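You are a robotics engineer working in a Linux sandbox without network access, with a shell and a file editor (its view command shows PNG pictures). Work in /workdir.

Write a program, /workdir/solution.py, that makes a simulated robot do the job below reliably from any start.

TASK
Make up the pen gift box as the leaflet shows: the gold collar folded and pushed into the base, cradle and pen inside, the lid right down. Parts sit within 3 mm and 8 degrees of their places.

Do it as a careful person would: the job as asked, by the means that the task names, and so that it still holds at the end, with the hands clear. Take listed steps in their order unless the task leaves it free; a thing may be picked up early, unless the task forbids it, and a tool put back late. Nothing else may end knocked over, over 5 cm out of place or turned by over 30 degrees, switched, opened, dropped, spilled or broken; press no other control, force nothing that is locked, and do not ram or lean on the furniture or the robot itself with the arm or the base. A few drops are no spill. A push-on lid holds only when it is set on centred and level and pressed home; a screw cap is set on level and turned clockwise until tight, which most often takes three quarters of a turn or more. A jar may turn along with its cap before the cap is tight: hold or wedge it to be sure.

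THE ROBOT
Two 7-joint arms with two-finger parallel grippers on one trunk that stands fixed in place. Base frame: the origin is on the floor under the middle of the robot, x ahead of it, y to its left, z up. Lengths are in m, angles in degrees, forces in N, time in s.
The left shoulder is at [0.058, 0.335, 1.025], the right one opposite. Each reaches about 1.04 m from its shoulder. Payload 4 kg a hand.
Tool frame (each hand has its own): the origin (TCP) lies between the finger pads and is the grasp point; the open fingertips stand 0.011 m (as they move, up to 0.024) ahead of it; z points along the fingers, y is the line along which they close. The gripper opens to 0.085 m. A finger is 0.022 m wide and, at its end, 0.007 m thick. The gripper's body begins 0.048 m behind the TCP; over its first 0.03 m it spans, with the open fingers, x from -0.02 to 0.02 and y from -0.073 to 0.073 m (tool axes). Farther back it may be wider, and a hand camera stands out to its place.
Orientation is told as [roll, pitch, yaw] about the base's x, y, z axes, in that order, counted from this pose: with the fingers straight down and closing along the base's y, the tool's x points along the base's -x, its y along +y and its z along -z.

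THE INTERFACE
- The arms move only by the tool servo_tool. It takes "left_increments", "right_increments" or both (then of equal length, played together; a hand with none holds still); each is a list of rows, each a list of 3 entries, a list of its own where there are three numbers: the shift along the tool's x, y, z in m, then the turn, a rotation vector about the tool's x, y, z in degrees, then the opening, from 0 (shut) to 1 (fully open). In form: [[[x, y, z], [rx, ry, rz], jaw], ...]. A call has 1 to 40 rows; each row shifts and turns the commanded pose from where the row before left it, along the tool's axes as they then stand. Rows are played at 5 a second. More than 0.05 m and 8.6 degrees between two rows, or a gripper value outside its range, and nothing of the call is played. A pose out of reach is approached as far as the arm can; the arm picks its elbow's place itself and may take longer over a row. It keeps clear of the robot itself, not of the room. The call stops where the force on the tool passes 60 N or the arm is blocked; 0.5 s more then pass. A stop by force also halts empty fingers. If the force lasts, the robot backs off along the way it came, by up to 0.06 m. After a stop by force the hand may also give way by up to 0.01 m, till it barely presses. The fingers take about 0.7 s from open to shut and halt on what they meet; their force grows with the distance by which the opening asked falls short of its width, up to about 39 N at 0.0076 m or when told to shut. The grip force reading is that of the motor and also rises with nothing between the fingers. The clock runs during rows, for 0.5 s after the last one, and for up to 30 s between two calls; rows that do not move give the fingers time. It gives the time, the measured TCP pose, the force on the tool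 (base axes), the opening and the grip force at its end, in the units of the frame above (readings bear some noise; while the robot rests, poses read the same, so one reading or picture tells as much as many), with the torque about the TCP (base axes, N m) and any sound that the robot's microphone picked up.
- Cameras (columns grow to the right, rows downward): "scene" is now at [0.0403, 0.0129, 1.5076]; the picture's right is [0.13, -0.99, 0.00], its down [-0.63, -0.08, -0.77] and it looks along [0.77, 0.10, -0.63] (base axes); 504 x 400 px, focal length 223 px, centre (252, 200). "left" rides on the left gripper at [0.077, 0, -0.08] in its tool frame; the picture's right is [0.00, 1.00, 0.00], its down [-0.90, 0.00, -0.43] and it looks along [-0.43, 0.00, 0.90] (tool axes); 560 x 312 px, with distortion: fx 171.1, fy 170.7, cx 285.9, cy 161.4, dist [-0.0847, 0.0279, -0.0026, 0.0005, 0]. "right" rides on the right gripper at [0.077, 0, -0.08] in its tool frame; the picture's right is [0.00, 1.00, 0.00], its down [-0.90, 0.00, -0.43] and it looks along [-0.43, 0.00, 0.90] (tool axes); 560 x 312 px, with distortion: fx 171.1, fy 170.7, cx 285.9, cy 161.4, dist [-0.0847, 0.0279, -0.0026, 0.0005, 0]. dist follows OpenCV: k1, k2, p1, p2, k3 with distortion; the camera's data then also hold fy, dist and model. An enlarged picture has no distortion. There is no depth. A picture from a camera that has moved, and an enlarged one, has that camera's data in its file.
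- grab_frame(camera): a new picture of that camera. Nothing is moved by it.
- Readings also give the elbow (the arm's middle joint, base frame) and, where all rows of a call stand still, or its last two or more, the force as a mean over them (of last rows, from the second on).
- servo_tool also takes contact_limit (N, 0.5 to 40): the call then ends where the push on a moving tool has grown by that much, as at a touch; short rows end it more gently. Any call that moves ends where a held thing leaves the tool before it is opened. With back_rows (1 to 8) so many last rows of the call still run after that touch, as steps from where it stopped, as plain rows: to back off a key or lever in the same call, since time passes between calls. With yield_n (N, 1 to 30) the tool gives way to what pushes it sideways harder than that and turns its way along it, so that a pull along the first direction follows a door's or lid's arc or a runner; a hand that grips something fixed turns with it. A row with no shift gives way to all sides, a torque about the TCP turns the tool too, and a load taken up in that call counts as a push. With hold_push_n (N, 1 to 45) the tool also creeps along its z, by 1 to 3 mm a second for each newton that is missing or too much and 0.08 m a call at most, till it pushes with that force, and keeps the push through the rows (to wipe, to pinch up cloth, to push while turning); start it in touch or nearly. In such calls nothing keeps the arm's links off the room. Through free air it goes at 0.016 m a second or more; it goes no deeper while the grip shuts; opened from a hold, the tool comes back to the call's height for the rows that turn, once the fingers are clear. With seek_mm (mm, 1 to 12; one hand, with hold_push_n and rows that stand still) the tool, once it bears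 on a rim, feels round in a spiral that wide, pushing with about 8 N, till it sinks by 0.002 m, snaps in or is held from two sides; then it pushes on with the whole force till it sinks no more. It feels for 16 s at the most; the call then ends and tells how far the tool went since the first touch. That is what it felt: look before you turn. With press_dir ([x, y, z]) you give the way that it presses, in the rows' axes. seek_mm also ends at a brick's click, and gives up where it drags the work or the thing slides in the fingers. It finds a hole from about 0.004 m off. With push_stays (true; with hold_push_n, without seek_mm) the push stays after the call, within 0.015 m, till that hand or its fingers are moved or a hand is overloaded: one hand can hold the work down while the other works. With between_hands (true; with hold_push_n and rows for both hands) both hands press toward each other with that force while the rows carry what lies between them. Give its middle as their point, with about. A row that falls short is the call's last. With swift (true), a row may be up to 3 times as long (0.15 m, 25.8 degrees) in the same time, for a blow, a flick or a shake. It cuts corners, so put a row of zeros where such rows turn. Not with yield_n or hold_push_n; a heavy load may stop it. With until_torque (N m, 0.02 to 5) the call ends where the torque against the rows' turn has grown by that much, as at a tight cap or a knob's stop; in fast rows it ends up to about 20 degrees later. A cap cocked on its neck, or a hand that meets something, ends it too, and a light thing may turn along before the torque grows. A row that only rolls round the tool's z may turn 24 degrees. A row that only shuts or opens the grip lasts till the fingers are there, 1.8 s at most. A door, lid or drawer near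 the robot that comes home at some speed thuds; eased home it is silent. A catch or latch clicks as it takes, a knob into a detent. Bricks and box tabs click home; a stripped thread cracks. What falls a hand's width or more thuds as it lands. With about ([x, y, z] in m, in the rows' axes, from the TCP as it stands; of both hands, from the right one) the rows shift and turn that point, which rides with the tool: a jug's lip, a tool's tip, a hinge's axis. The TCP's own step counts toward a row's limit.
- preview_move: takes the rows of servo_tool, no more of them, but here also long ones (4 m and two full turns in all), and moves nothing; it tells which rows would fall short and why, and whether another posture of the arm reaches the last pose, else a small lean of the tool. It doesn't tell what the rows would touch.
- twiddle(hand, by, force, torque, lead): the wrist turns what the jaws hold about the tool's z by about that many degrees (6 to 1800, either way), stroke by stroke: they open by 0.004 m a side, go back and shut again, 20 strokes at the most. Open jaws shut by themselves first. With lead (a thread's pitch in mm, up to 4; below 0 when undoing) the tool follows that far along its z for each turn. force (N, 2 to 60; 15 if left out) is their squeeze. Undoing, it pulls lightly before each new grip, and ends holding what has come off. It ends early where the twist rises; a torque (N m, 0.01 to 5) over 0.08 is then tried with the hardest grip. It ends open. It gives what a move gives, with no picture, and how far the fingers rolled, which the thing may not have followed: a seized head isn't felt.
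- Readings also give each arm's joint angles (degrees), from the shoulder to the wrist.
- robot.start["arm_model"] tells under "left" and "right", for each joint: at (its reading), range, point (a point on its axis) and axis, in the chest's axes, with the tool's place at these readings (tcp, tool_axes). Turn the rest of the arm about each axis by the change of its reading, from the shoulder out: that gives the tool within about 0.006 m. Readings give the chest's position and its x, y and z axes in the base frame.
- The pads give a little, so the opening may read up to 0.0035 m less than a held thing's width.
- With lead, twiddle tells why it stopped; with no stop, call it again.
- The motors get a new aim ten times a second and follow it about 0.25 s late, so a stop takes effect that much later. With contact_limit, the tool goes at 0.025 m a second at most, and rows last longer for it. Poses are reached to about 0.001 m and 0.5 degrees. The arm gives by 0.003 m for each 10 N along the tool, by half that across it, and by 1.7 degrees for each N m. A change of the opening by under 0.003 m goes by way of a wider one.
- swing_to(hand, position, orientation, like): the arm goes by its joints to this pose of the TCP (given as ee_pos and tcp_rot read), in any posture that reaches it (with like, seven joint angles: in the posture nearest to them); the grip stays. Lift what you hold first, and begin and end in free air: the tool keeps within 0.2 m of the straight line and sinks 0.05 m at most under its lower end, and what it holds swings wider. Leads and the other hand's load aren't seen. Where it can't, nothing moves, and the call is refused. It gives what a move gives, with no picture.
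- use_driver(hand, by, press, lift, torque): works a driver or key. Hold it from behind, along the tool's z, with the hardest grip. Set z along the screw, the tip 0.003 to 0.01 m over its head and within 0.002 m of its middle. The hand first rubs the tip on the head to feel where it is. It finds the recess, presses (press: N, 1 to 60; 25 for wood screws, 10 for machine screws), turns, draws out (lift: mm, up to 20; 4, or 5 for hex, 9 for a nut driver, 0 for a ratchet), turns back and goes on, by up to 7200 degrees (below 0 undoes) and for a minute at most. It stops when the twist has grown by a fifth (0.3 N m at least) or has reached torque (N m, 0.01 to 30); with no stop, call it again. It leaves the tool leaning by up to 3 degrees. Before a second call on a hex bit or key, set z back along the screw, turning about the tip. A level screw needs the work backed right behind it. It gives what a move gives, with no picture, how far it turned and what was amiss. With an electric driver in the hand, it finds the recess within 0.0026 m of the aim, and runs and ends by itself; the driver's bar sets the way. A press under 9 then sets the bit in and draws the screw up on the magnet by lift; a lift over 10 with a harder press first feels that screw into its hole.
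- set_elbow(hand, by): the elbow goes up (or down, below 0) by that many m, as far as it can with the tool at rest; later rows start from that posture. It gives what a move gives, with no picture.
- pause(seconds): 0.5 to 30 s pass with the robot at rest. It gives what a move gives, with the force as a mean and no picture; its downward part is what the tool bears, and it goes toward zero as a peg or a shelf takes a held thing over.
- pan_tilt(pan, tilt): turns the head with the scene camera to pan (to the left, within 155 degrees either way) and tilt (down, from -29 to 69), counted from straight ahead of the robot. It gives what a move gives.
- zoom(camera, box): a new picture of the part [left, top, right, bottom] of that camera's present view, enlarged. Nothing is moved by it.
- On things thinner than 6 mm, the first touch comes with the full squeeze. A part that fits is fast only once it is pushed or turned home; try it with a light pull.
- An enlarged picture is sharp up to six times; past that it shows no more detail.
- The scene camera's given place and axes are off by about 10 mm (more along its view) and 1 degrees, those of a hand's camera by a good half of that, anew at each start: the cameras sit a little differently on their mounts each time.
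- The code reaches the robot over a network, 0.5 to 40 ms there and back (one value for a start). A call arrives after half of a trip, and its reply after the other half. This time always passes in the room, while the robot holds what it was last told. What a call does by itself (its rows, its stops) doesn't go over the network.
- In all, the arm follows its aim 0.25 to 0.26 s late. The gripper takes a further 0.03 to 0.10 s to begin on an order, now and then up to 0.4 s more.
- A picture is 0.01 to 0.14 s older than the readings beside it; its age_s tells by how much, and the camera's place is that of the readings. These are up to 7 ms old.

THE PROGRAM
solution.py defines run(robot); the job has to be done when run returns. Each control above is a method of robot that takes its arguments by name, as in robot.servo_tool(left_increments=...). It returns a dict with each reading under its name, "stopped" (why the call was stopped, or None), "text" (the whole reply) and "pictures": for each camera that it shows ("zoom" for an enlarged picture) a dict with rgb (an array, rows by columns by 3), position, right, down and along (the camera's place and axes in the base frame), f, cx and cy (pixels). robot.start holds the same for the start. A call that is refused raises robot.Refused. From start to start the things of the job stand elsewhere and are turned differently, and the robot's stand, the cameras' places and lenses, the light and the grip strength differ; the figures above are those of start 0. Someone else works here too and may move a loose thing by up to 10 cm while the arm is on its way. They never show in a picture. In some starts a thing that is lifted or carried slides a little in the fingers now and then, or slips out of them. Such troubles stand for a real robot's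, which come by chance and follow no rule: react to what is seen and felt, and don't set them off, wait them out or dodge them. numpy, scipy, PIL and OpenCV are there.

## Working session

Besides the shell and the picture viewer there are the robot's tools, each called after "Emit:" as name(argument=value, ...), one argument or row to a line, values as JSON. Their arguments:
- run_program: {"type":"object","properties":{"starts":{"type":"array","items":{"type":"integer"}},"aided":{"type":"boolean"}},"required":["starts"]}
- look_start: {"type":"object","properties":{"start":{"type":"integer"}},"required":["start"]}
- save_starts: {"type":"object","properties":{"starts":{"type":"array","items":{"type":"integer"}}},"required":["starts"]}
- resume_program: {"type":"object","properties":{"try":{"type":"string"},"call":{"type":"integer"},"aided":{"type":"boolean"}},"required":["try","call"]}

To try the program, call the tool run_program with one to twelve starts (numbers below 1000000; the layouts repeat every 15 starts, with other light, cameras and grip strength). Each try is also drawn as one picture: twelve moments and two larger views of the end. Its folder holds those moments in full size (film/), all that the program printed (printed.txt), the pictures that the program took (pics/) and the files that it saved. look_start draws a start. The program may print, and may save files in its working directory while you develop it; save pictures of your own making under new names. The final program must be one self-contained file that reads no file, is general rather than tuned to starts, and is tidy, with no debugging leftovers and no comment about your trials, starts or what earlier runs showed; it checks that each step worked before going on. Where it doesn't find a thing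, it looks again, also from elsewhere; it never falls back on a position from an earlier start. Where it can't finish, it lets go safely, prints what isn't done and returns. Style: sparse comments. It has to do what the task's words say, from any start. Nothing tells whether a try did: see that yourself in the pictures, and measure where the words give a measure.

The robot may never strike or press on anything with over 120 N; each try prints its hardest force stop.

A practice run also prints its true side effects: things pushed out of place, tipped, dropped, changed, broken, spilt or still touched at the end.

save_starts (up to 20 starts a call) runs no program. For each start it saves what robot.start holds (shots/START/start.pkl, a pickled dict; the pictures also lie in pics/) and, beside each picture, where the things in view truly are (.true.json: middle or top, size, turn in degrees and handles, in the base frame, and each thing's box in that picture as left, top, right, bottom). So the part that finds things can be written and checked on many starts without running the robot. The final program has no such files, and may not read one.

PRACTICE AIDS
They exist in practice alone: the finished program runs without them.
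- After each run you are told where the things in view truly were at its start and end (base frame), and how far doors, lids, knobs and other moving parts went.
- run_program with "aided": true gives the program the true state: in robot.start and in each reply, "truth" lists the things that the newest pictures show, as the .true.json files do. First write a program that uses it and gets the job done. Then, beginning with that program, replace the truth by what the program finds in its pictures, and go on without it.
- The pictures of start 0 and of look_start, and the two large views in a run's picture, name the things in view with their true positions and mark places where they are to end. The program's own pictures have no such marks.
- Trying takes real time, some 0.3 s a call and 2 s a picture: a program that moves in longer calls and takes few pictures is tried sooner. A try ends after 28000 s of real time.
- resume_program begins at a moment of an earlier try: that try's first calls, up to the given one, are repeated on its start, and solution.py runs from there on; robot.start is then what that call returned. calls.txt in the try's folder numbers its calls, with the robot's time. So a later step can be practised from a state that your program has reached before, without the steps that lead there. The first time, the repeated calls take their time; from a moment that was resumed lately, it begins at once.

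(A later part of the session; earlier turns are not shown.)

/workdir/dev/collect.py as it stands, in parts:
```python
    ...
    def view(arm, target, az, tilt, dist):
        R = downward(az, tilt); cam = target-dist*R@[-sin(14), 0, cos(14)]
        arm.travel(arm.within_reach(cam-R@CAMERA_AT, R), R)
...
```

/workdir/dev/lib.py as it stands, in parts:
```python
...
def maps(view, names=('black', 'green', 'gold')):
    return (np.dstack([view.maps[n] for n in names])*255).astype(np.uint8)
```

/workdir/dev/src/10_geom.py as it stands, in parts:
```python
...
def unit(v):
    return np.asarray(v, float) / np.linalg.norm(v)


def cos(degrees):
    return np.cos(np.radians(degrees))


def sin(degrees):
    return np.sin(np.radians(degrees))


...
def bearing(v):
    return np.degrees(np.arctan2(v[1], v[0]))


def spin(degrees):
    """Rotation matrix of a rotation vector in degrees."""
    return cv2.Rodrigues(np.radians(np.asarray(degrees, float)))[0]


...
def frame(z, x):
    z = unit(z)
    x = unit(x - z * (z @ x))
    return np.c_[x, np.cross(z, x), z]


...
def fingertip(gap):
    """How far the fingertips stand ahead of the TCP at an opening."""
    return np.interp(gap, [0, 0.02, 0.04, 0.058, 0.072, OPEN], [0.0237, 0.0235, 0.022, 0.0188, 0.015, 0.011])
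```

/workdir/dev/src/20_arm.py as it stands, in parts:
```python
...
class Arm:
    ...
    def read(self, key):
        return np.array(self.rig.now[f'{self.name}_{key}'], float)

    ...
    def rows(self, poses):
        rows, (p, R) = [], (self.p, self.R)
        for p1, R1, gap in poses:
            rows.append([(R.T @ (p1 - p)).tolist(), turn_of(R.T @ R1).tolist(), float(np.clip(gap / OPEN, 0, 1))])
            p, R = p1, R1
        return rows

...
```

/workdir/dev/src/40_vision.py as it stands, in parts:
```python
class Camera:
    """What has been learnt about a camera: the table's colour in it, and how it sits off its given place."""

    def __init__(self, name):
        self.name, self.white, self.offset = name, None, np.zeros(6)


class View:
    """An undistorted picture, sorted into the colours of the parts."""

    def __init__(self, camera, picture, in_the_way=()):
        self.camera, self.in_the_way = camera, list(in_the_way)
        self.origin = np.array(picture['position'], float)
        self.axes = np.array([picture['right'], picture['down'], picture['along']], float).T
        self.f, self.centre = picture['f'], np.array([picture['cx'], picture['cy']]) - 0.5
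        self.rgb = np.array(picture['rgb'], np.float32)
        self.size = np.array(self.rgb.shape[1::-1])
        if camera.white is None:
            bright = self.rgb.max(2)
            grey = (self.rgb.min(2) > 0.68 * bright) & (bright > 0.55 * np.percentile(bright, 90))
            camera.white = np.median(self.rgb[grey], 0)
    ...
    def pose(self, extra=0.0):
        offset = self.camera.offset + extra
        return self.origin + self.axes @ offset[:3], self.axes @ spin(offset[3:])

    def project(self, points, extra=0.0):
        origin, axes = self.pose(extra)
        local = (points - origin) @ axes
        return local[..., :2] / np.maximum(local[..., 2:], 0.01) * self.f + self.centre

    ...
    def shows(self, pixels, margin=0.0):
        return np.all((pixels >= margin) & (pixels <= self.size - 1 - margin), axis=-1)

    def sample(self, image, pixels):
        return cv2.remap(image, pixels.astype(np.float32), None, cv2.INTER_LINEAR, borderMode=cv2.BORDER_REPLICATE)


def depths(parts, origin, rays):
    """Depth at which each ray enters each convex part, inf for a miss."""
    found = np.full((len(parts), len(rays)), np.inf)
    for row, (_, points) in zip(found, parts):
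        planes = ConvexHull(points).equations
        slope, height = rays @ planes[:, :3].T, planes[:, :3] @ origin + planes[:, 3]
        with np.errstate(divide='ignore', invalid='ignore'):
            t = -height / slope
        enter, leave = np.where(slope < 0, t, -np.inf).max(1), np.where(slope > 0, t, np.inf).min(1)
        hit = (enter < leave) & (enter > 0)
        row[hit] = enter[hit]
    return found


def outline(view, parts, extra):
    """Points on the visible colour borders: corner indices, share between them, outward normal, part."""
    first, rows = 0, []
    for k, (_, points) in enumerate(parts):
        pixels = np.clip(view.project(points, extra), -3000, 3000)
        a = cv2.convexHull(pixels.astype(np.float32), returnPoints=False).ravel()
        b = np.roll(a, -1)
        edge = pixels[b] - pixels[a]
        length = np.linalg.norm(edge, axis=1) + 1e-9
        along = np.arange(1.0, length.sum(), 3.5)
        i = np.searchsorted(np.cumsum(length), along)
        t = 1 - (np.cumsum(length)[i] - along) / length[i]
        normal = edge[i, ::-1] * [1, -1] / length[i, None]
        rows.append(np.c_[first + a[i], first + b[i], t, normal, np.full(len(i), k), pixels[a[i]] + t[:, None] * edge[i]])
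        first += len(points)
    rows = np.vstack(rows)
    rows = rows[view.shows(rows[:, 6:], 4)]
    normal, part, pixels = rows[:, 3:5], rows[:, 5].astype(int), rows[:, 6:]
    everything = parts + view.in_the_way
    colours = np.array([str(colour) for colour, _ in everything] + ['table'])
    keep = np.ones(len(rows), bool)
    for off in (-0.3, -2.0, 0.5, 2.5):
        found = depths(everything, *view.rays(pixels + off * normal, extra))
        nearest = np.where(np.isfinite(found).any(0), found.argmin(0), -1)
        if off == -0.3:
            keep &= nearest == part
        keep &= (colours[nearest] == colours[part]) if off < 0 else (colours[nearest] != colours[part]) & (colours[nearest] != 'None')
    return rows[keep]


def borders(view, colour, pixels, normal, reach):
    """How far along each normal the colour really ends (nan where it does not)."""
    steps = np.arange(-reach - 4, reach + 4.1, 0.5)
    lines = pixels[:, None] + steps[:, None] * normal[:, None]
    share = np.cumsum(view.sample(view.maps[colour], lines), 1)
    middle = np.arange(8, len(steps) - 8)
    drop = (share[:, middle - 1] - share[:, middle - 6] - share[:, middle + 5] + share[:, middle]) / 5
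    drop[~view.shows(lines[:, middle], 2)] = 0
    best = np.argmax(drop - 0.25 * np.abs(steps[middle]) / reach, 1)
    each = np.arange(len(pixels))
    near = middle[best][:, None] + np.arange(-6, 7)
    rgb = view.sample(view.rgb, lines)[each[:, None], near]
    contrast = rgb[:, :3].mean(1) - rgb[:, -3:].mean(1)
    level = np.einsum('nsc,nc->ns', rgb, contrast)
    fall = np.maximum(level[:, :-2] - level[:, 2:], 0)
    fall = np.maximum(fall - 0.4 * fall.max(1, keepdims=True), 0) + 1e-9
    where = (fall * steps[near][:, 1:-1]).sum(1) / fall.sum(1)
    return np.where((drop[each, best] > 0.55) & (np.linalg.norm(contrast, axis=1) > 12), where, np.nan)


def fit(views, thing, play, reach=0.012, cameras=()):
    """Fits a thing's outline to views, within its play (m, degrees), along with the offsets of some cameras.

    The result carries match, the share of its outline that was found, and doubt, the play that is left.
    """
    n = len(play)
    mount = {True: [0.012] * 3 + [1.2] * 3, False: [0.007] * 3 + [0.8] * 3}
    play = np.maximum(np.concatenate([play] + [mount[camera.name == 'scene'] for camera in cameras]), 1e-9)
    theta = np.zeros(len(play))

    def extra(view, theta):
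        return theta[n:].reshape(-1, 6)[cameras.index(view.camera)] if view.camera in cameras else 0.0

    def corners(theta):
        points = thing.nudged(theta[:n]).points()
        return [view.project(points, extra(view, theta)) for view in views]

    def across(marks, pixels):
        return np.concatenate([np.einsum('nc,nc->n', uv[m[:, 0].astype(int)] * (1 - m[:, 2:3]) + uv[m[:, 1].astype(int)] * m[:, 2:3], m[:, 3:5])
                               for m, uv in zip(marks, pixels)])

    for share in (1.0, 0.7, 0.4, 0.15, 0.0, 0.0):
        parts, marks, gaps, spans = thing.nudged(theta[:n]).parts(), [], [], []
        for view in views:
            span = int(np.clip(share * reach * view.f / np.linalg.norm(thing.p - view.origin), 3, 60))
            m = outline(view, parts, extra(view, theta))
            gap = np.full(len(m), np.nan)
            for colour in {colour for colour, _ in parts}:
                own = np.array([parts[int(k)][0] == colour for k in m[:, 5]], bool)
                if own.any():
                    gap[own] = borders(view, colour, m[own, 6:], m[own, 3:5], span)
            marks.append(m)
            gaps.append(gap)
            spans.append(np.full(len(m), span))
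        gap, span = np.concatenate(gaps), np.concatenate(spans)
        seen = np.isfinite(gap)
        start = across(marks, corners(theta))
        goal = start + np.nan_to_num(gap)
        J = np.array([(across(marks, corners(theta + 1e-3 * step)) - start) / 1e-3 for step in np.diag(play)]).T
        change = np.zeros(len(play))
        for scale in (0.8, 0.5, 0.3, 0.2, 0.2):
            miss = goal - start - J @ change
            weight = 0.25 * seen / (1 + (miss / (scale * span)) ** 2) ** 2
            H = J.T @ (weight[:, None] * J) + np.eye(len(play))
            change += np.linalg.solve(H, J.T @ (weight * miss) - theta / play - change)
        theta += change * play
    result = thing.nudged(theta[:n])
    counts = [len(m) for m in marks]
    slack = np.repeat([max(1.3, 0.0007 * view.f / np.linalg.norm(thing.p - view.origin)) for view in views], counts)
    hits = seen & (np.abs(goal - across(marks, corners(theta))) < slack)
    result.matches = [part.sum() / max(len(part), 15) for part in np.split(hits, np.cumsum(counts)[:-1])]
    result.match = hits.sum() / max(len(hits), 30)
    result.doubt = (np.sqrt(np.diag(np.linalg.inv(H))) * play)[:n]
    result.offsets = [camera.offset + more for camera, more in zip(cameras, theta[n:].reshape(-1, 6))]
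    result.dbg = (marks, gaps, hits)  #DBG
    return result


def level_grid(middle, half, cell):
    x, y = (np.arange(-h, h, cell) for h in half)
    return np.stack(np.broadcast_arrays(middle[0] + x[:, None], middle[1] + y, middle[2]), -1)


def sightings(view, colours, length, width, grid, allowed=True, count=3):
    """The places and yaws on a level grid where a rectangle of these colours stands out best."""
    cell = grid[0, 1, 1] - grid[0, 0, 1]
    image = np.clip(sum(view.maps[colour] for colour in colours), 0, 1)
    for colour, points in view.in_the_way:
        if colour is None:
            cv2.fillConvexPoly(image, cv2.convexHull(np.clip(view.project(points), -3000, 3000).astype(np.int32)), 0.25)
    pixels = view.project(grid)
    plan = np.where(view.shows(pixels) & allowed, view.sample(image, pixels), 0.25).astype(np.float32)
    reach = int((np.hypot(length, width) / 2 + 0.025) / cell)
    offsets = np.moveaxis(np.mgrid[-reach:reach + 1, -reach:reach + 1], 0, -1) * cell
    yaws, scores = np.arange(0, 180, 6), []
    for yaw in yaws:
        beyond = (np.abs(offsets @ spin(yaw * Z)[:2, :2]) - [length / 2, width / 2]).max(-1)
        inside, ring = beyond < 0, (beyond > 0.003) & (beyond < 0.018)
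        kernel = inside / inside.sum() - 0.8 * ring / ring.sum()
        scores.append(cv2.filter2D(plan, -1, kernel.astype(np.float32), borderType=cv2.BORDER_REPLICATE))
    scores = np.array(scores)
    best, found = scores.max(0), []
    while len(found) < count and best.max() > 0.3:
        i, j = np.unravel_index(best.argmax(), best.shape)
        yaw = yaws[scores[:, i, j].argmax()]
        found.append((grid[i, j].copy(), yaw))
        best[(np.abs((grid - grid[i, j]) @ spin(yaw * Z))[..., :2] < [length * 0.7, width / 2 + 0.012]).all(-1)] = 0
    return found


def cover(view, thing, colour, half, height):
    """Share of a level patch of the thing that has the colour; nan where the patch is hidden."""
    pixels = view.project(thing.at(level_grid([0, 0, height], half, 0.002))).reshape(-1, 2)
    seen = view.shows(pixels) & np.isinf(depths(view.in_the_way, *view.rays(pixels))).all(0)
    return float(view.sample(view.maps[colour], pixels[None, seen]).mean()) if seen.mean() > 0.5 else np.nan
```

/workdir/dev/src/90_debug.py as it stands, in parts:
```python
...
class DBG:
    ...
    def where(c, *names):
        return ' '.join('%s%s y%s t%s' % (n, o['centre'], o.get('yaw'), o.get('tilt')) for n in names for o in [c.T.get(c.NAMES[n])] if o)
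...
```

```bash
cd /workdir && cp -r dev/src dev/src_v1 && cat > dev/src/30_shapes.py <<'E'
# Shapes are lists of convex parts (colour, corner points): x along the length, z up from the underside.
LENGTH, WIDTH, BASE_HEIGHT, LID_HEIGHT, BOARD = 0.172, 0.058, 0.024, 0.020, 0.0025
CARD, FLAP, HINGE_X, HINGE_Y, BLOCK_HEIGHT = 0.0015, 0.0332, 0.082, 0.025, 0.012
CRADLE_LENGTH, CRADLE_WIDTH, CRADLE_HEIGHT, RIDGE = 0.161, 0.047, 0.022, 0.018
PEN_LENGTH, PEN_WIDTH = 0.138, 0.012
FLOOR = 0.003
RIM = FLOOR + FLAP
SEATS = {'cradle': FLOOR + CARD, 'pen': 0.0205, 'lid': BASE_HEIGHT}
FLAP_WAYS = [Y, -Y, X, -X]


def block(x, y, z):
    """Corners of a block; each size is a range, or one length centred on zero."""
    return np.array(list(product(*[s if isinstance(s, tuple) else (-s / 2, s / 2) for s in (x, y, z)])))


def flap_frame(k, bend):
    """Middle of a flap's crease, and its axes: outward over the flap, along the crease, its inner face."""
    out = FLAP_WAYS[k]
    axes = frame(Z * cos(bend) - out * sin(bend), out * cos(bend) + Z * sin(bend))
    return out * (HINGE_Y if k < 2 else HINGE_X) + axes[:, 2] * CARD / 2, axes


def collar_shape(bends):
    parts = [('gold', block(2 * HINGE_X, 2 * HINGE_Y, (0, CARD)))]
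    for k, bend in enumerate(bends):
        half, cut = (HINGE_X if k < 2 else HINGE_Y) - 0.0012, 0.003
        corners = [(0, half), (FLAP - cut, half), (FLAP, half - cut)]
        points = np.array([[a, b * s, c * CARD / 2] for a, b in corners for s in (1, -1) for c in (1, -1)])
        crease, axes = flap_frame(k, bend)
        parts.append(('gold', crease + points @ axes.T))
    return parts


def base_shape(_):
    parts = [('green', block(LENGTH, WIDTH, (0, BOARD)))]
    for s in (1, -1):
        parts.append(('green', block(LENGTH, (s * (WIDTH / 2 - BOARD), s * WIDTH / 2), (0, BASE_HEIGHT))))
        parts.append(('green', block((s * (LENGTH / 2 - BOARD), s * LENGTH / 2), WIDTH, (0, BASE_HEIGHT))))
    return parts


def box_shape(form):
    """The base with the collar in it; the form holds the four bends and how far the collar stands proud."""
    return base_shape(()) + [(colour, points + Z * (FLOOR + form[4])) for colour, points in collar_shape(form[:4])]


def closed_shape(form):
    """The box with its lid on; the form holds how far the lid stands proud."""
    return [('lid', block(LENGTH, WIDTH, (0, BASE_HEIGHT + LID_HEIGHT + form[0])))]


def lid_shape(_):
    return [('lid', block(LENGTH, WIDTH, (0, LID_HEIGHT)))]


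def cradle_shape(_):
    ends = [('black', block((s * 0.071, s * 0.076), RIDGE, (0, CRADLE_HEIGHT))) for s in (1, -1)]
    return [('black', block(CRADLE_LENGTH, CRADLE_WIDTH, (0, 0.002))), ('black', block(0.152, RIDGE, (0, 0.019)))] + ends


def pen_shape(_):
    rings = [(PEN_LENGTH / 2, 0.003), (0.063, 0.0046), (0.055, 0.0053), (0.04, 0.0058)]
    return [('pen', np.array([[s * x, r * cos(a), PEN_WIDTH / 2 + r * sin(a)]
                              for x, r in rings for s in (1, -1) for a in range(0, 360, 30)]))]


def rest_shape(_):
    posts = [('wood', block((s * 0.032, s * 0.042), 0.028, (0, 0.01))) for s in (1, -1)]
    return [('wood', block(0.09, 0.04, (0, 0.004)))] + posts


def support_shape(_):
    return [('wood', block(0.14, 0.04, (0, BLOCK_HEIGHT)))]


def gripper_shape(gap):
    """The gripper in its tool frame, a little oversized."""
    inner, tip = gap / 2 - 0.001, fingertip(gap) + 0.0015
    parts = [block(0.07, 0.09, (-0.085, -0.068)), block(0.04, 0.05, (-0.07, -0.047))]
    for s in (1, -1):
        parts.append(block(0.025, (s * inner, s * (inner + 0.0095)), (tip - 0.042, tip)))
        parts.append(block(0.02, (s * inner, s * (inner + 0.016)), (tip - 0.044, tip - 0.006)))
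        parts.append(np.r_[block(0.032, (s * inner, s * (inner + 0.017)), (tip - 0.05, tip - 0.039)),
                           block(0.032, (s * inner, s * (inner + 0.033)), (tip - 0.056, tip - 0.046)),
                           block(0.042, (s * 0.008, s * (0.068 + gap / 12)), (-0.085, -0.075))])
    return parts


def finger_points(gap):
    """Points on the fingers, in the tool frame, that may meet things beside the one they grip."""
    profile = [(0.011, 0, 0), (0.011, 0.007, 0), (0.008, 0.014, 0.006), (0.008, 0.014, 0.022), (0.015, 0.017, 0.041), (0.015, 0.031, 0.048)]
    return np.array([[x * a, s * (gap / 2 + y), fingertip(gap) - back] for x, y, back in profile for a in (-1, 0, 1) for s in (1, -1)])


# grip: the width between the fingers; low: the fingertips' height over the underside; play: that of the form.
Kind = namedtuple('Kind', 'shape colours length width height grip low form play', defaults=(0, 0, (), ()))
KINDS = {
    'collar': Kind(collar_shape, ['gold'], 0.18, 0.11, CARD, 0.047, 0, [0] * 4, [3] * 4),
    'base': Kind(base_shape, ['green'], LENGTH, WIDTH, BASE_HEIGHT, WIDTH, 0.005),
    'box': Kind(box_shape, ['green', 'gold', 'black', 'red'], LENGTH, WIDTH, RIM, WIDTH, 0.005, [88.3] * 4 + [0], [0.7] * 4 + [0.0003]),
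    'closed': Kind(closed_shape, ['lid', 'gold'], LENGTH, WIDTH, BASE_HEIGHT + LID_HEIGHT, WIDTH, 0.005, [0], [0.004]),
    'lid': Kind(lid_shape, ['lid'], LENGTH, WIDTH, LID_HEIGHT, WIDTH, 0.004),
    'cradle': Kind(cradle_shape, ['black'], CRADLE_LENGTH, CRADLE_WIDTH, CRADLE_HEIGHT, RIDGE, 0.008),
    'pen': Kind(pen_shape, ['red'], PEN_LENGTH, PEN_WIDTH, PEN_WIDTH, PEN_WIDTH, -0.0005),
    'rest': Kind(rest_shape, ['wood'], 0.09, 0.04, 0.008),
    'support': Kind(support_shape, ['wood'], 0.14, 0.04, BLOCK_HEIGHT),
}


class Thing:
    """A kind of thing at a pose. form holds the shape's own figures, such as the collar's bends."""

    def __init__(self, name, p, R, form=None):
        self.name, self.kind, self.p, self.R = name, KINDS[name], np.array(p, float), R
        self.form = np.array(self.kind.form if form is None else form, float)

    @property
    def yaw(self):
        return bearing(self.R[:, 0])

    def at(self, local):
        return self.p + np.asarray(local, float) @ self.R.T

    def parts(self):
        return [(colour, self.at(points)) for colour, points in self.kind.shape(self.form)]

    def points(self):
        return np.vstack([points for _, points in self.parts()])

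    def placed(self, p, R):
        return Thing(self.name, p, R, self.form)

    def nudged(self, by):
        """Shifted and turned along its own axes, and with its form changed by any further figures."""
        by = np.r_[by, np.zeros(6 + len(self.form))]
        return Thing(self.name, self.at(by[:3]), self.R @ spin(by[3:6]), self.form + by[6:6 + len(self.form)])

    def flap(self, k, bend=None):
        crease, axes = flap_frame(k, self.form[k] if bend is None else bend)
        return self.at(crease), self.R @ axes

    def facing(self, way):
        """The same thing, described with its x axis toward the way."""
        if self.R[:, 0] @ way >= 0:
            return self
        form = np.r_[self.form[[1, 0, 3, 2]], self.form[4:]] if len(self.form) > 3 else self.form
        return Thing(self.name, self.p, self.R @ spin(180 * Z), form)

    def seen_from(self, p, R):
        return self.placed(R.T @ (self.p - p), R.T @ self.R)

    def carried_by(self, p, R):
        return self.placed(p + R @ self.p, R @ self.R)

    def squeezed(self, p, R):
        """The thing in the tool frame once the fingers at p, R have centred and squared it."""
        load, pads = self.seen_from(p, R), Z * (fingertip(self.kind.grip) - 0.008)
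        y = Y * np.sign(load.R[1, 1])
        x = unit(load.R[:, 0] * [1, 0, 1])
        axes = np.c_[x, y, np.cross(x, y)]
        return self.placed(pads - axes @ ((pads - load.p) @ load.R * [1, 0, 1]), axes)

    def hand_for(self, goal):
        """The tool pose that brings this thing, given in the tool frame, to the goal."""
        R = goal.R @ self.R.T
        return goal.p - R @ self.p, R

    def clearance(self, points):
        """How far the nearest of the points stays beside or over the thing."""
        local = (points - self.p) @ self.R
        solids = [corners for _, corners in self.kind.shape(self.form)]
        if self.name in ('base', 'box'):
            solids = [np.vstack(solids)]
        return min(np.c_[local - corners.max(0), (corners.min(0) - local)[:, :2]].max(1).min() for corners in solids)


E
python3 - <<'E'
p='/workdir/dev/src/40_vision.py'; s=open(p).read()
s=s.replace('''class Camera:
''','''TONES = {'lid': 'green', 'pen': 'gold'}
Solid = namedtuple('Solid', 'name tone planes')


def solids(name, parts):
    return [Solid(name, TONES.get(colour, colour), ConvexHull(points).equations) for colour, points in parts]


class Camera:
''',1)
s=s.replace('''    """An undistorted picture, sorted into the colours of the parts."""

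    def __init__(self, camera, picture, in_the_way=()):
        self.camera, self.in_the_way = camera, list(in_the_way)
''','''    """An undistorted picture, sorted into the colours of the parts, with the solids known to be about."""

    def __init__(self, camera, picture, about):
        self.camera, self.about = camera, about
''')
a=s.index("def depths"); b=s.index("def outline")
s=s[:a].rstrip('\n')+'''

    def others(self, name):
        return [solid for solid in self.about if solid.name != name]

    def first_hit(self, among, pixels, extra=0.0):
        """Which of the solids shows at each pixel; -1 for none."""
        origin, rays = self.rays(pixels, extra)
        nearest, depth = np.full(len(rays), -1), np.full(len(rays), np.inf)
        for k, (_, _, planes) in enumerate(among):
            slope, height = rays @ planes[:, :3].T, planes[:, :3] @ origin + planes[:, 3]
            with np.errstate(divide='ignore', invalid='ignore'):
                t = -height / slope
            enter, leave = np.where(slope < 0, t, -np.inf).max(1), np.where(slope > 0, t, np.inf).min(1)
            hit = (enter < leave) & (enter > 0) & (enter < depth)
            nearest[hit], depth[hit] = k, enter[hit]
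        return nearest

    def hidden(self, pixels):
        """Whether pixels lie outside the picture or on the robot."""
        robot = [solid for solid in self.about if solid.name == 'robot']
        return ~self.shows(pixels) | (self.first_hit(robot, pixels.reshape(-1, 2)) >= 0).reshape(pixels.shape[:-1])


'''+s[b:]
s=s.replace("def outline(view, parts, extra):","def outline(view, name, parts, extra):")
a=s.index("    everything = parts + view.in_the_way"); b=s.index("def borders")
s=s[:a]+'''    everything = solids(name, parts) + view.others(name)
    tones = np.array([solid.tone for solid in everything] + ['table'])
    probes = np.vstack([pixels + off * normal for off in (-0.3, -2.0, 0.5, 2.5)])
    hits = view.first_hit(everything, probes, extra).reshape(4, -1)
    inside, outside = tones[hits[1]], tones[hits[2:]]
    return rows[(hits[0] == part) & (inside == tones[part]) & ((outside != tones[part]) & (outside != 'robot')).all(0)]


'''+s[b:]
s=s.replace('''def fit(views, thing, play, reach=0.012, cameras=()):
    """Fits a thing's outline to views, within its play (m, degrees), along with the offsets of some cameras.

    The result carries match, the share of its outline that was found, and doubt, the play that is left.
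    """
''','''def fit(views, thing, play, reach=0.012, cameras=(), fixed=()):
    """Fits a thing's outline to views, within its play (m, degrees), along with the offsets of some cameras.

    The result carries match, the share of its outline that was found. Fixed parts only help with the cameras.
    """
''')
s=s.replace('''        points = thing.nudged(theta[:n]).points()
''','''        points = np.vstack([points for _, points in shape(theta)])
''')
s=s.replace('''    def corners(theta):''','''    def shape(theta):
        return thing.nudged(theta[:n]).parts() + list(fixed)

    def corners(theta):''')
s=s.replace("parts, marks, gaps, spans = thing.nudged(theta[:n]).parts(), [], [], []","parts, marks, gaps, spans = shape(theta), [], [], []")
s=s.replace("m = outline(view, parts, extra(view, theta))","m = outline(view, thing.name, parts, extra(view, theta))")
s=s.replace('''        seen = np.isfinite(gap)
''','''        seen, counts = np.isfinite(gap), [len(m) for m in marks]
        trust = np.repeat([0.25 if len(views) == 1 or view.camera.name != 'scene' else 0.08 for view in views], counts)
''')
s=s.replace("weight = 0.25 * seen /","weight = trust * seen /")
s=s.replace('''    counts = [len(m) for m in marks]
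    slack = np.repeat([max(1.3, 0.0007 * view.f / np.linalg.norm(thing.p - view.origin)) for view in views], counts)
    hits = seen & (np.abs(goal - across(marks, corners(theta))) < slack)
''','''    slack = [(0.0014 if view.camera.name == 'scene' else 0.0007) * view.f / np.linalg.norm(thing.p - view.origin) for view in views]
    hits = seen & (np.abs(goal - across(marks, corners(theta))) < np.repeat(np.maximum(slack, 1.3), counts))
''')
s=s.replace("    result.doubt = (np.sqrt(np.diag(np.linalg.inv(H))) * play)[:n]\n","")
s=s.replace('''    for colour, points in view.in_the_way:
        if colour is None:
            cv2.fillConvexPoly(image, cv2.convexHull(np.clip(view.project(points), -3000, 3000).astype(np.int32)), 0.25)
    pixels = view.project(grid)
    plan = np.where(view.shows(pixels) & allowed, view.sample(image, pixels), 0.25).astype(np.float32)
''','''    pixels = view.project(grid)
    plan = np.where(~view.hidden(pixels) & allowed, view.sample(image, pixels), 0.25).astype(np.float32)
''')
a=s.index("def cover")
s=s[:a]+'''def lettered(view, thing):
    """Whether the top of a green thing bears the lid's gold print; None where it is hidden."""
    pixels = view.project(thing.at(level_grid([0, 0, thing.kind.height], (0.06, 0.012), 0.002))).reshape(-1, 2)
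    seen = view.shows(pixels) & (view.first_hit(solids(thing.name, thing.parts()) + view.others(thing.name), pixels) < len(thing.parts()))
    return bool(view.sample(view.maps['green'], pixels[None, seen]).mean() < 0.94) if seen.mean() > 0.5 else None


'''
open(p,'w').write(s)
E
sed -n '/^def fit/,/^def level_grid/p' dev/src/40_vision.py
```

```text
def fit(views, thing, play, reach=0.012, cameras=(), fixed=()):
    """Fits a thing's outline to views, within its play (m, degrees), along with the offsets of some cameras.

    The result carries match, the share of its outline that was found. Fixed parts only help with the cameras.
    """
    n = len(play)
    mount = {True: [0.012] * 3 + [1.2] * 3, False: [0.007] * 3 + [0.8] * 3}
    play = np.maximum(np.concatenate([play] + [mount[camera.name == 'scene'] for camera in cameras]), 1e-9)
    theta = np.zeros(len(play))

    def extra(view, theta):
        return theta[n:].reshape(-1, 6)[cameras.index(view.camera)] if view.camera in cameras else 0.0

    def shape(theta):
        return thing.nudged(theta[:n]).parts() + list(fixed)

    def corners(theta):
        points = np.vstack([points for _, points in shape(theta)])
        return [view.project(points, extra(view, theta)) for view in views]

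    def across(marks, pixels):
        return np.concatenate([np.einsum('nc,nc->n', uv[m[:, 0].astype(int)] * (1 - m[:, 2:3]) + uv[m[:, 1].astype(int)] * m[:, 2:3], m[:, 3:5])
                               for m, uv in zip(marks, pixels)])

    for share in (1.0, 0.7, 0.4, 0.15, 0.0, 0.0):
        parts, marks, gaps, spans = shape(theta), [], [], []
        for view in views:
            span = int(np.clip(share * reach * view.f / np.linalg.norm(thing.p - view.origin), 3, 60))
            m = outline(view, thing.name, parts, extra(view, theta))
            gap = np.full(len(m), np.nan)
            for colour in {colour for colour, _ in parts}:
                own = np.array([parts[int(k)][0] == colour for k in m[:, 5]], bool)
                if own.any():
                    gap[own] = borders(view, colour, m[own, 6:], m[own, 3:5], span)
            marks.append(m)
            gaps.append(gap)
            spans.append(np.full(len(m), span))
        gap, span = np.concatenate(gaps), np.concatenate(spans)
        seen, counts = np.isfinite(gap), [len(m) for m in marks]
        trust = np.repeat([0.25 if len(views) == 1 or view.camera.name != 'scene' else 0.08 for view in views], counts)
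        start = across(marks, corners(theta))
        goal = start + np.nan_to_num(gap)
        J = np.array([(across(marks, corners(theta + 1e-3 * step)) - start) / 1e-3 for step in np.diag(play)]).T
        change = np.zeros(len(play))
        for scale in (0.8, 0.5, 0.3, 0.2, 0.2):
            miss = goal - start - J @ change
            weight = trust * seen / (1 + (miss / (scale * span)) ** 2) ** 2
            H = J.T @ (weight[:, None] * J) + np.eye(len(play))
            change += np.linalg.solve(H, J.T @ (weight * miss) - theta / play - change)
        theta += change * play
    result = thing.nudged(theta[:n])
    slack = [(0.0014 if view.camera.name == 'scene' else 0.0007) * view.f / np.linalg.norm(thing.p - view.origin) for view in views]
    hits = seen & (np.abs(goal - across(marks, corners(theta))) < np.repeat(np.maximum(slack, 1.3), counts))
    result.matches = [part.sum() / max(len(part), 15) for part in np.split(hits, np.cumsum(counts)[:-1])]
    result.match = hits.sum() / max(len(hits), 30)
    result.offsets = [camera.offset + more for camera, more in zip(cameras, theta[n:].reshape(-1, 6))]
    result.dbg = (marks, gaps, hits)  #DBG
    return result


def level_grid(middle, half, cell):
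```

```bash
cd /workdir; ls -la . dev dev/src dev/src_v1; wc -l dev/src/*.py; cat dev/src/10_geom.py dev/src/20_arm.py
```

```text
.:
total 100
drwxr-xr-x  7 agent agent  4096 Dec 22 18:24 .
drwxr-xr-x 22 root  root   4096 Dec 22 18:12 ..
drwxr-xr-x  4 agent agent  4096 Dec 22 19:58 dev
drwxr-xr-x  2 agent agent  4096 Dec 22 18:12 pics
drwxr-xr-x 32 agent agent  4096 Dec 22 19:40 runs
drwxr-xr-x 17 agent agent  4096 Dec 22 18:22 shots
-rw-r--r--  1 agent agent 67709 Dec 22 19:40 solution.py
drwxr-xr-x  3 agent agent  4096 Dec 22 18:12 start0
-rw-r--r--  1 agent agent   777 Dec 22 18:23 tile.py

dev:
total 116
drwxr-xr-x 4 agent agent 4096 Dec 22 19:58 .
drwxr-xr-x 7 agent agent 4096 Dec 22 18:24 ..
-rw-r--r-- 1 agent agent 7983 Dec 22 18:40 base.py
-rw-r--r-- 1 agent agent  496 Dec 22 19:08 build.py
-rw-r--r-- 1 agent agent 2526 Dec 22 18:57 collect.py
-rw-r--r-- 1 agent agent  688 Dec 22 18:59 data.py
-rw-r--r-- 1 agent agent 1078 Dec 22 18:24 e1.py
-rw-r--r-- 1 agent agent 1048 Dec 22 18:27 e2.py
-rw-r--r-- 1 agent agent 2138 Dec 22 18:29 e3.py
-rw-r--r-- 1 agent agent 1852 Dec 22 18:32 e4.py
-rw-r--r-- 1 agent agent 1994 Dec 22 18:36 e5.py
-rw-r--r-- 1 agent agent 3570 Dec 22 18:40 e6.py
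-rw-r--r-- 1 agent agent 2354 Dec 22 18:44 e7.py
-rw-r--r-- 1 agent agent  546 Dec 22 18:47 e8.py
-rw-r--r-- 1 agent agent 1132 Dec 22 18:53 e9.py
-rw-r--r-- 1 agent agent 1260 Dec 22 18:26 kin.py
-rw-r--r-- 1 agent agent 1565 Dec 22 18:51 layouts.py
-rw-r--r-- 1 agent agent 2144 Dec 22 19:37 lib.py
-rw-r--r-- 1 agent agent 1498 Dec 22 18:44 model.py
drwxr-xr-x 2 agent agent 4096 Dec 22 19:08 src
drwxr-xr-x 2 agent agent 4096 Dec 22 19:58 src_v1
-rw-r--r-- 1 agent agent  448 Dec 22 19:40 sum.py
-rw-r--r-- 1 agent agent  755 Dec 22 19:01 t1.py
-rw-r--r-- 1 agent agent 2429 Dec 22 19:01 t2.py
-rw-r--r-- 1 agent agent 1038 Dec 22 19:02 t3.py
-rw-r--r-- 1 agent agent 1844 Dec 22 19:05 t4.py
-rw-r--r-- 1 agent agent 1125 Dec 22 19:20 x1.py
-rw-r--r-- 1 agent agent  662 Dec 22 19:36 x2.py

dev/src:
total 92
drwxr-xr-x 2 agent agent  4096 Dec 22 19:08 .
drwxr-xr-x 4 agent agent  4096 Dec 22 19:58 ..
-rw-r--r-- 1 agent agent  1698 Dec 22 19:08 10_geom.py
-rw-r--r-- 1 agent agent  8328 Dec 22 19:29 20_arm.py
-rw-r--r-- 1 agent agent  8162 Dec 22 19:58 30_shapes.py
-rw-r--r-- 1 agent agent 12050 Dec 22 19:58 40_vision.py
-rw-r--r-- 1 agent agent 17886 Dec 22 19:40 50_bench.py
-rw-r--r-- 1 agent agent 17183 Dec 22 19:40 60_job.py
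-rw-r--r-- 1 agent agent  4969 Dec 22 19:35 90_debug.py

dev/src_v1:
total 92
drwxr-xr-x 2 agent agent  4096 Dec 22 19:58 .
drwxr-xr-x 4 agent agent  4096 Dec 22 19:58 ..
-rw-r--r-- 1 agent agent  1698 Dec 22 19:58 10_geom.py
-rw-r--r-- 1 agent agent  8328 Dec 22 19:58 20_arm.py
-rw-r--r-- 1 agent agent  6295 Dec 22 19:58 30_shapes.py
-rw-r--r-- 1 agent agent 11350 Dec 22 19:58 40_vision.py
-rw-r--r-- 1 agent agent 17886 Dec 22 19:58 50_bench.py
-rw-r--r-- 1 agent agent 17183 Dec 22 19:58 60_job.py
-rw-r--r-- 1 agent agent  4969 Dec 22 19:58 90_debug.py
   68 dev/src/10_geom.py
  196 dev/src/20_arm.py
  177 dev/src/30_shapes.py
  229 dev/src/40_vision.py
  331 dev/src/50_bench.py
  347 dev/src/60_job.py
   76 dev/src/90_debug.py
 1424 total
"""Makes up the pen gift box: collar folded into the base, cradle and pen inside, lid on."""
from collections import namedtuple
from itertools import product

import cv2
import numpy as np
from scipy.spatial import ConvexHull
from scipy.spatial.transform import Rotation

X, Y, Z = np.eye(3)
OPEN = 0.085
CAMERA_AT = np.array([0.077, 0.0, -0.08])
CAMERA_AXES = np.array([[0.0, 1.0, 0.0], [-0.902, 0.0, -0.431], [-0.431, 0.0, 0.902]]).T


class Setback(Exception):
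    """A step did not work out; the table has to be looked at again."""


def unit(v):
    return np.asarray(v, float) / np.linalg.norm(v)


def cos(degrees):
    return np.cos(np.radians(degrees))


def sin(degrees):
    return np.sin(np.radians(degrees))


def wrap(degrees, period=360):
    return (degrees + period / 2) % period - period / 2


def heading(degrees):
    return np.array([cos(degrees), sin(degrees), 0.0])


def bearing(v):
    return np.degrees(np.arctan2(v[1], v[0]))


def spin(degrees):
    """Rotation matrix of a rotation vector in degrees."""
    return cv2.Rodrigues(np.radians(np.asarray(degrees, float)))[0]


def turn_of(R):
    return Rotation.from_matrix(R).as_rotvec(degrees=True)


def frame(z, x):
    z = unit(z)
    x = unit(x - z * (z @ x))
    return np.c_[x, np.cross(z, x), z]


def downward(azimuth, tilt=0.0):
    """Tool pointing down, camera toward the azimuth, fingers leaning that way by the tilt."""
    return frame(heading(azimuth) * sin(tilt) - Z * cos(tilt), heading(azimuth))


def fingertip(gap):
    """How far the fingertips stand ahead of the TCP at an opening."""
    return np.interp(gap, [0, 0.02, 0.04, 0.058, 0.072, OPEN], [0.0237, 0.0235, 0.022, 0.0188, 0.015, 0.011])


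class Chain:
    """Kinematics of one arm, with the last joint unlimited."""

    def __init__(self, model, chest):
        self.zero = np.radians(model['at'])
        self.low, self.high = np.radians(model['range']).T
        self.low[6], self.high[6] = -np.inf, np.inf
        self.points = np.array(model['point']) + chest
        self.axes = np.array([unit(a) for a in model['axis']])
        self.tcp, self.tool = np.array(model['tcp']) + chest, np.array(model['tool_axes']).T

    def forward(self, q):
        R, t, points, axes = np.eye(3), np.zeros(3), [], []
        turns = Rotation.from_rotvec(self.axes * (q - self.zero)[:, None]).as_matrix()
        for point, axis, turn in zip(self.points, self.axes, turns):
            points.append(R @ point + t)
            axes.append(R @ axis)
            t, R = t + R @ (point - turn @ point), R @ turn
        return R @ self.tcp + t, R @ self.tool, np.array(points), np.array(axes)

    def inverse(self, p, R, q):
        for _ in range(25):
            at, tool, points, axes = self.forward(q)
            error = np.r_[p - at, 0.3 * np.radians(turn_of(R @ tool.T))]
            if np.linalg.norm(error) < 0.002:
                break
            J = np.r_[np.cross(axes, at - points).T, 0.3 * axes.T]
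            for _ in range(2):
                step = J.T @ np.linalg.solve(J @ J.T + 1e-4 * np.eye(6), error)
                J[:, (q + step > self.high) | (q + step < self.low)] = 0
            q = np.clip(q + step * 0.3 / max(0.3, np.abs(step).max()), self.low, self.high)
        return q


class Arm:
    """One arm. p, R and gap are its commanded position, axes and opening."""
    WRIST, REACH, FOLDED = 0.3095, 0.722, 0.27

    def __init__(self, rig, name):
        self.rig, self.name = rig, name
        self.side = 1 if name == 'left' else -1
        self.chain = Chain(rig.now['arm_model'][name], np.array(rig.now['chest position']))
        self.shoulder = self.chain.points[1]
        self.gap, self.holding = OPEN, False
        self.sync()

    def read(self, key):
        return np.array(self.rig.now[f'{self.name}_{key}'], float)

    @property
    def pos(self):
        return self.read('ee_pos')

    @property
    def axes(self):
        return Rotation.from_euler('xyz', self.read('tcp_rot'), degrees=True).as_matrix() @ np.diag([-1.0, 1.0, -1.0])

    @property
    def width(self):
        return float(self.read('width'))

    @property
    def force(self):
        return self.read('ft_force')

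    def sync(self):
        self.p, self.R = self.pos, self.axes

    def spare_reach(self, p, R):
        span = np.linalg.norm(p - self.WRIST * R[:, 2] - self.shoulder)
        return min(self.REACH - span, span - self.FOLDED)

    def within_reach(self, p, R):
        """The position moved level toward the shoulder until the arm reaches it."""
        inward = p - self.WRIST * R[:, 2] - self.shoulder
        level = np.hypot(*inward[:2])
        most = np.sqrt(max(self.REACH ** 2 - inward[2] ** 2, 0.1))
        return p - unit(inward * [1, 1, 0]) * max(0.0, level - most)

    def rows(self, poses):
        rows, (p, R) = [], (self.p, self.R)
        for p1, R1, gap in poses:
            rows.append([(R.T @ (p1 - p)).tolist(), turn_of(R.T @ R1).tolist(), float(np.clip(gap / OPEN, 0, 1))])
            p, R = p1, R1
        return rows

    def line(self, p=None, R=None, gap=None, step=0.04, rows=1):
        """Poses along a straight move from the commanded pose."""
        shift = np.zeros(3) if p is None else p - self.p
        turn = np.zeros(3) if R is None else turn_of(R @ self.R.T)
        widen = 0.0 if gap is None else gap - self.gap
        n = int(np.ceil(max(rows, np.linalg.norm(shift) / step - 1e-6, np.linalg.norm(turn) / 8)))
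        return [(self.p + shift * t, spin(turn * t) @ self.R, self.gap + widen * t) for t in np.arange(1, n + 1) / n]

    def move(self, p=None, R=None, gap=None, step=0.04, rows=1):
        self.rig.play({self: self.line(p, R, gap, step, rows)})

    def touch(self, p, limit, step=0.003):
        """Moves toward p and tells whether something was met on the way."""
        return self.rig.play({self: self.line(p, step=step)}, contact_limit=limit)

    def settle(self, tolerance=0.0006, tries=3):
        """Makes up for the arm's own error at the commanded pose."""
        p, R = self.p, self.R
        for _ in range(tries):
            if np.linalg.norm(self.pos - p) < tolerance and np.linalg.norm(turn_of(self.axes @ R.T)) < 0.35:
                break
            self.sync()
            self.move(p, R, rows=2)

    def sweep(self, p, R):
        """Poses to p, R that turn about the vertical the way round that the wrist allows."""
        x, y, z, w = Rotation.from_matrix(R @ self.R.T).as_quat()
        yaw = wrap(2 * np.degrees(np.arctan2(z, w)))
        lean = turn_of(spin(-yaw * Z) @ R @ self.R.T)

        def pose(t, yaw):
            axes = spin(yaw * t * Z) @ spin(lean * t) @ self.R
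            return self.within_reach(self.p + (p - self.p) * t, axes), axes, self.gap

        def wrist_strain(yaw):
            q, worst = np.radians(self.read('joint angles')), 0.0
            for t in np.linspace(0, 1, 3 + int(abs(yaw) / 30))[1:]:
                q = self.chain.inverse(*pose(t, yaw)[:2], q)
                worst = max(worst, abs(np.degrees(q[6])))
            return worst

        if wrist_strain(yaw) > 172:
            yaw = min(yaw, yaw - np.copysign(360, yaw), key=wrist_strain)
        n = int(max(np.linalg.norm(p - self.p) / 0.035, np.hypot(yaw, np.linalg.norm(lean)) / 8)) + 1
        return [pose(t, yaw) for t in np.arange(1, n + 1) / n]

    def travel(self, p, R, gap=None):
        self.gap = self.gap if gap is None else gap
        poses = self.sweep(p, R)
        self.rig.play({self: poses + poses[-1:]})

    def raise_elbow(self, height):
        if self.read('elbow')[2] < height - 0.02:
            self.rig.call('set_elbow', hand=self.name, by=float(height - self.read('elbow')[2]))

    def unwind(self, posture):
        """Brings the joints back toward a posture that leaves them room, with the tool where it is."""
        if np.abs(self.read('joint angles') - posture).max() > 20:
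            self.rig.call('swing_to', hand=self.name, position=self.pos.tolist(), orientation=self.read('tcp_rot').tolist(), like=list(posture))
            self.sync()


class Rig:
    """The robot with its latest readings."""

    def __init__(self, robot):
        self.robot, self.now, self.still = robot, dict(robot.start), True
        self.left, self.right = self.arms = Arm(self, 'left'), Arm(self, 'right')

    def call(self, tool, **arguments):
        try:
            reply = getattr(self.robot, tool)(**arguments)
        except self.robot.Refused as refusal:
            raise Setback(f'{tool} was refused: {refusal}')
        self.now.update(reply)
        self.still = tool in ('pause', 'zoom', 'grab_frame')
        return reply

    def rest(self):
        if not self.still:
            self.call('pause', seconds=0.5)

    def other(self, arm):
        return self.right if arm is self.left else self.left

    def play(self, ways, **options):
        """Plays equally long lists of poses, one for each arm. True if an asked-for touch ended it."""
        repeats = 0
        while all(ways.values()):
            rows = {f'{arm.name}_increments': arm.rows(way[:40]) for arm, way in ways.items()}
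            reply = self.call('servo_tool', **rows, **options)
            why = reply['stopped'] or next((key for key in reply if 'out of reach' in key), None)
            for arm, way in ways.items():
                arm.p, arm.R, arm.gap = way[:40][-1]
            if not why:
                ways = {arm: way[40:] for arm, way in ways.items()}
                continue
            for arm in ways:
                arm.sync()
            if 'as much as was asked' in why:
                return True
            repeats += 1
            if 'left the tool' not in why or any(arm.holding for arm in ways) or repeats > 2:
                raise Setback(why)
            arm, way = next(iter(ways.items()))
            near = int(np.argmin([np.linalg.norm(p - arm.p) + 0.003 * np.linalg.norm(turn_of(R @ arm.R.T)) for p, R, _ in way]))
            ways = {arm: way[near:] for arm, way in ways.items()}
        return False
```

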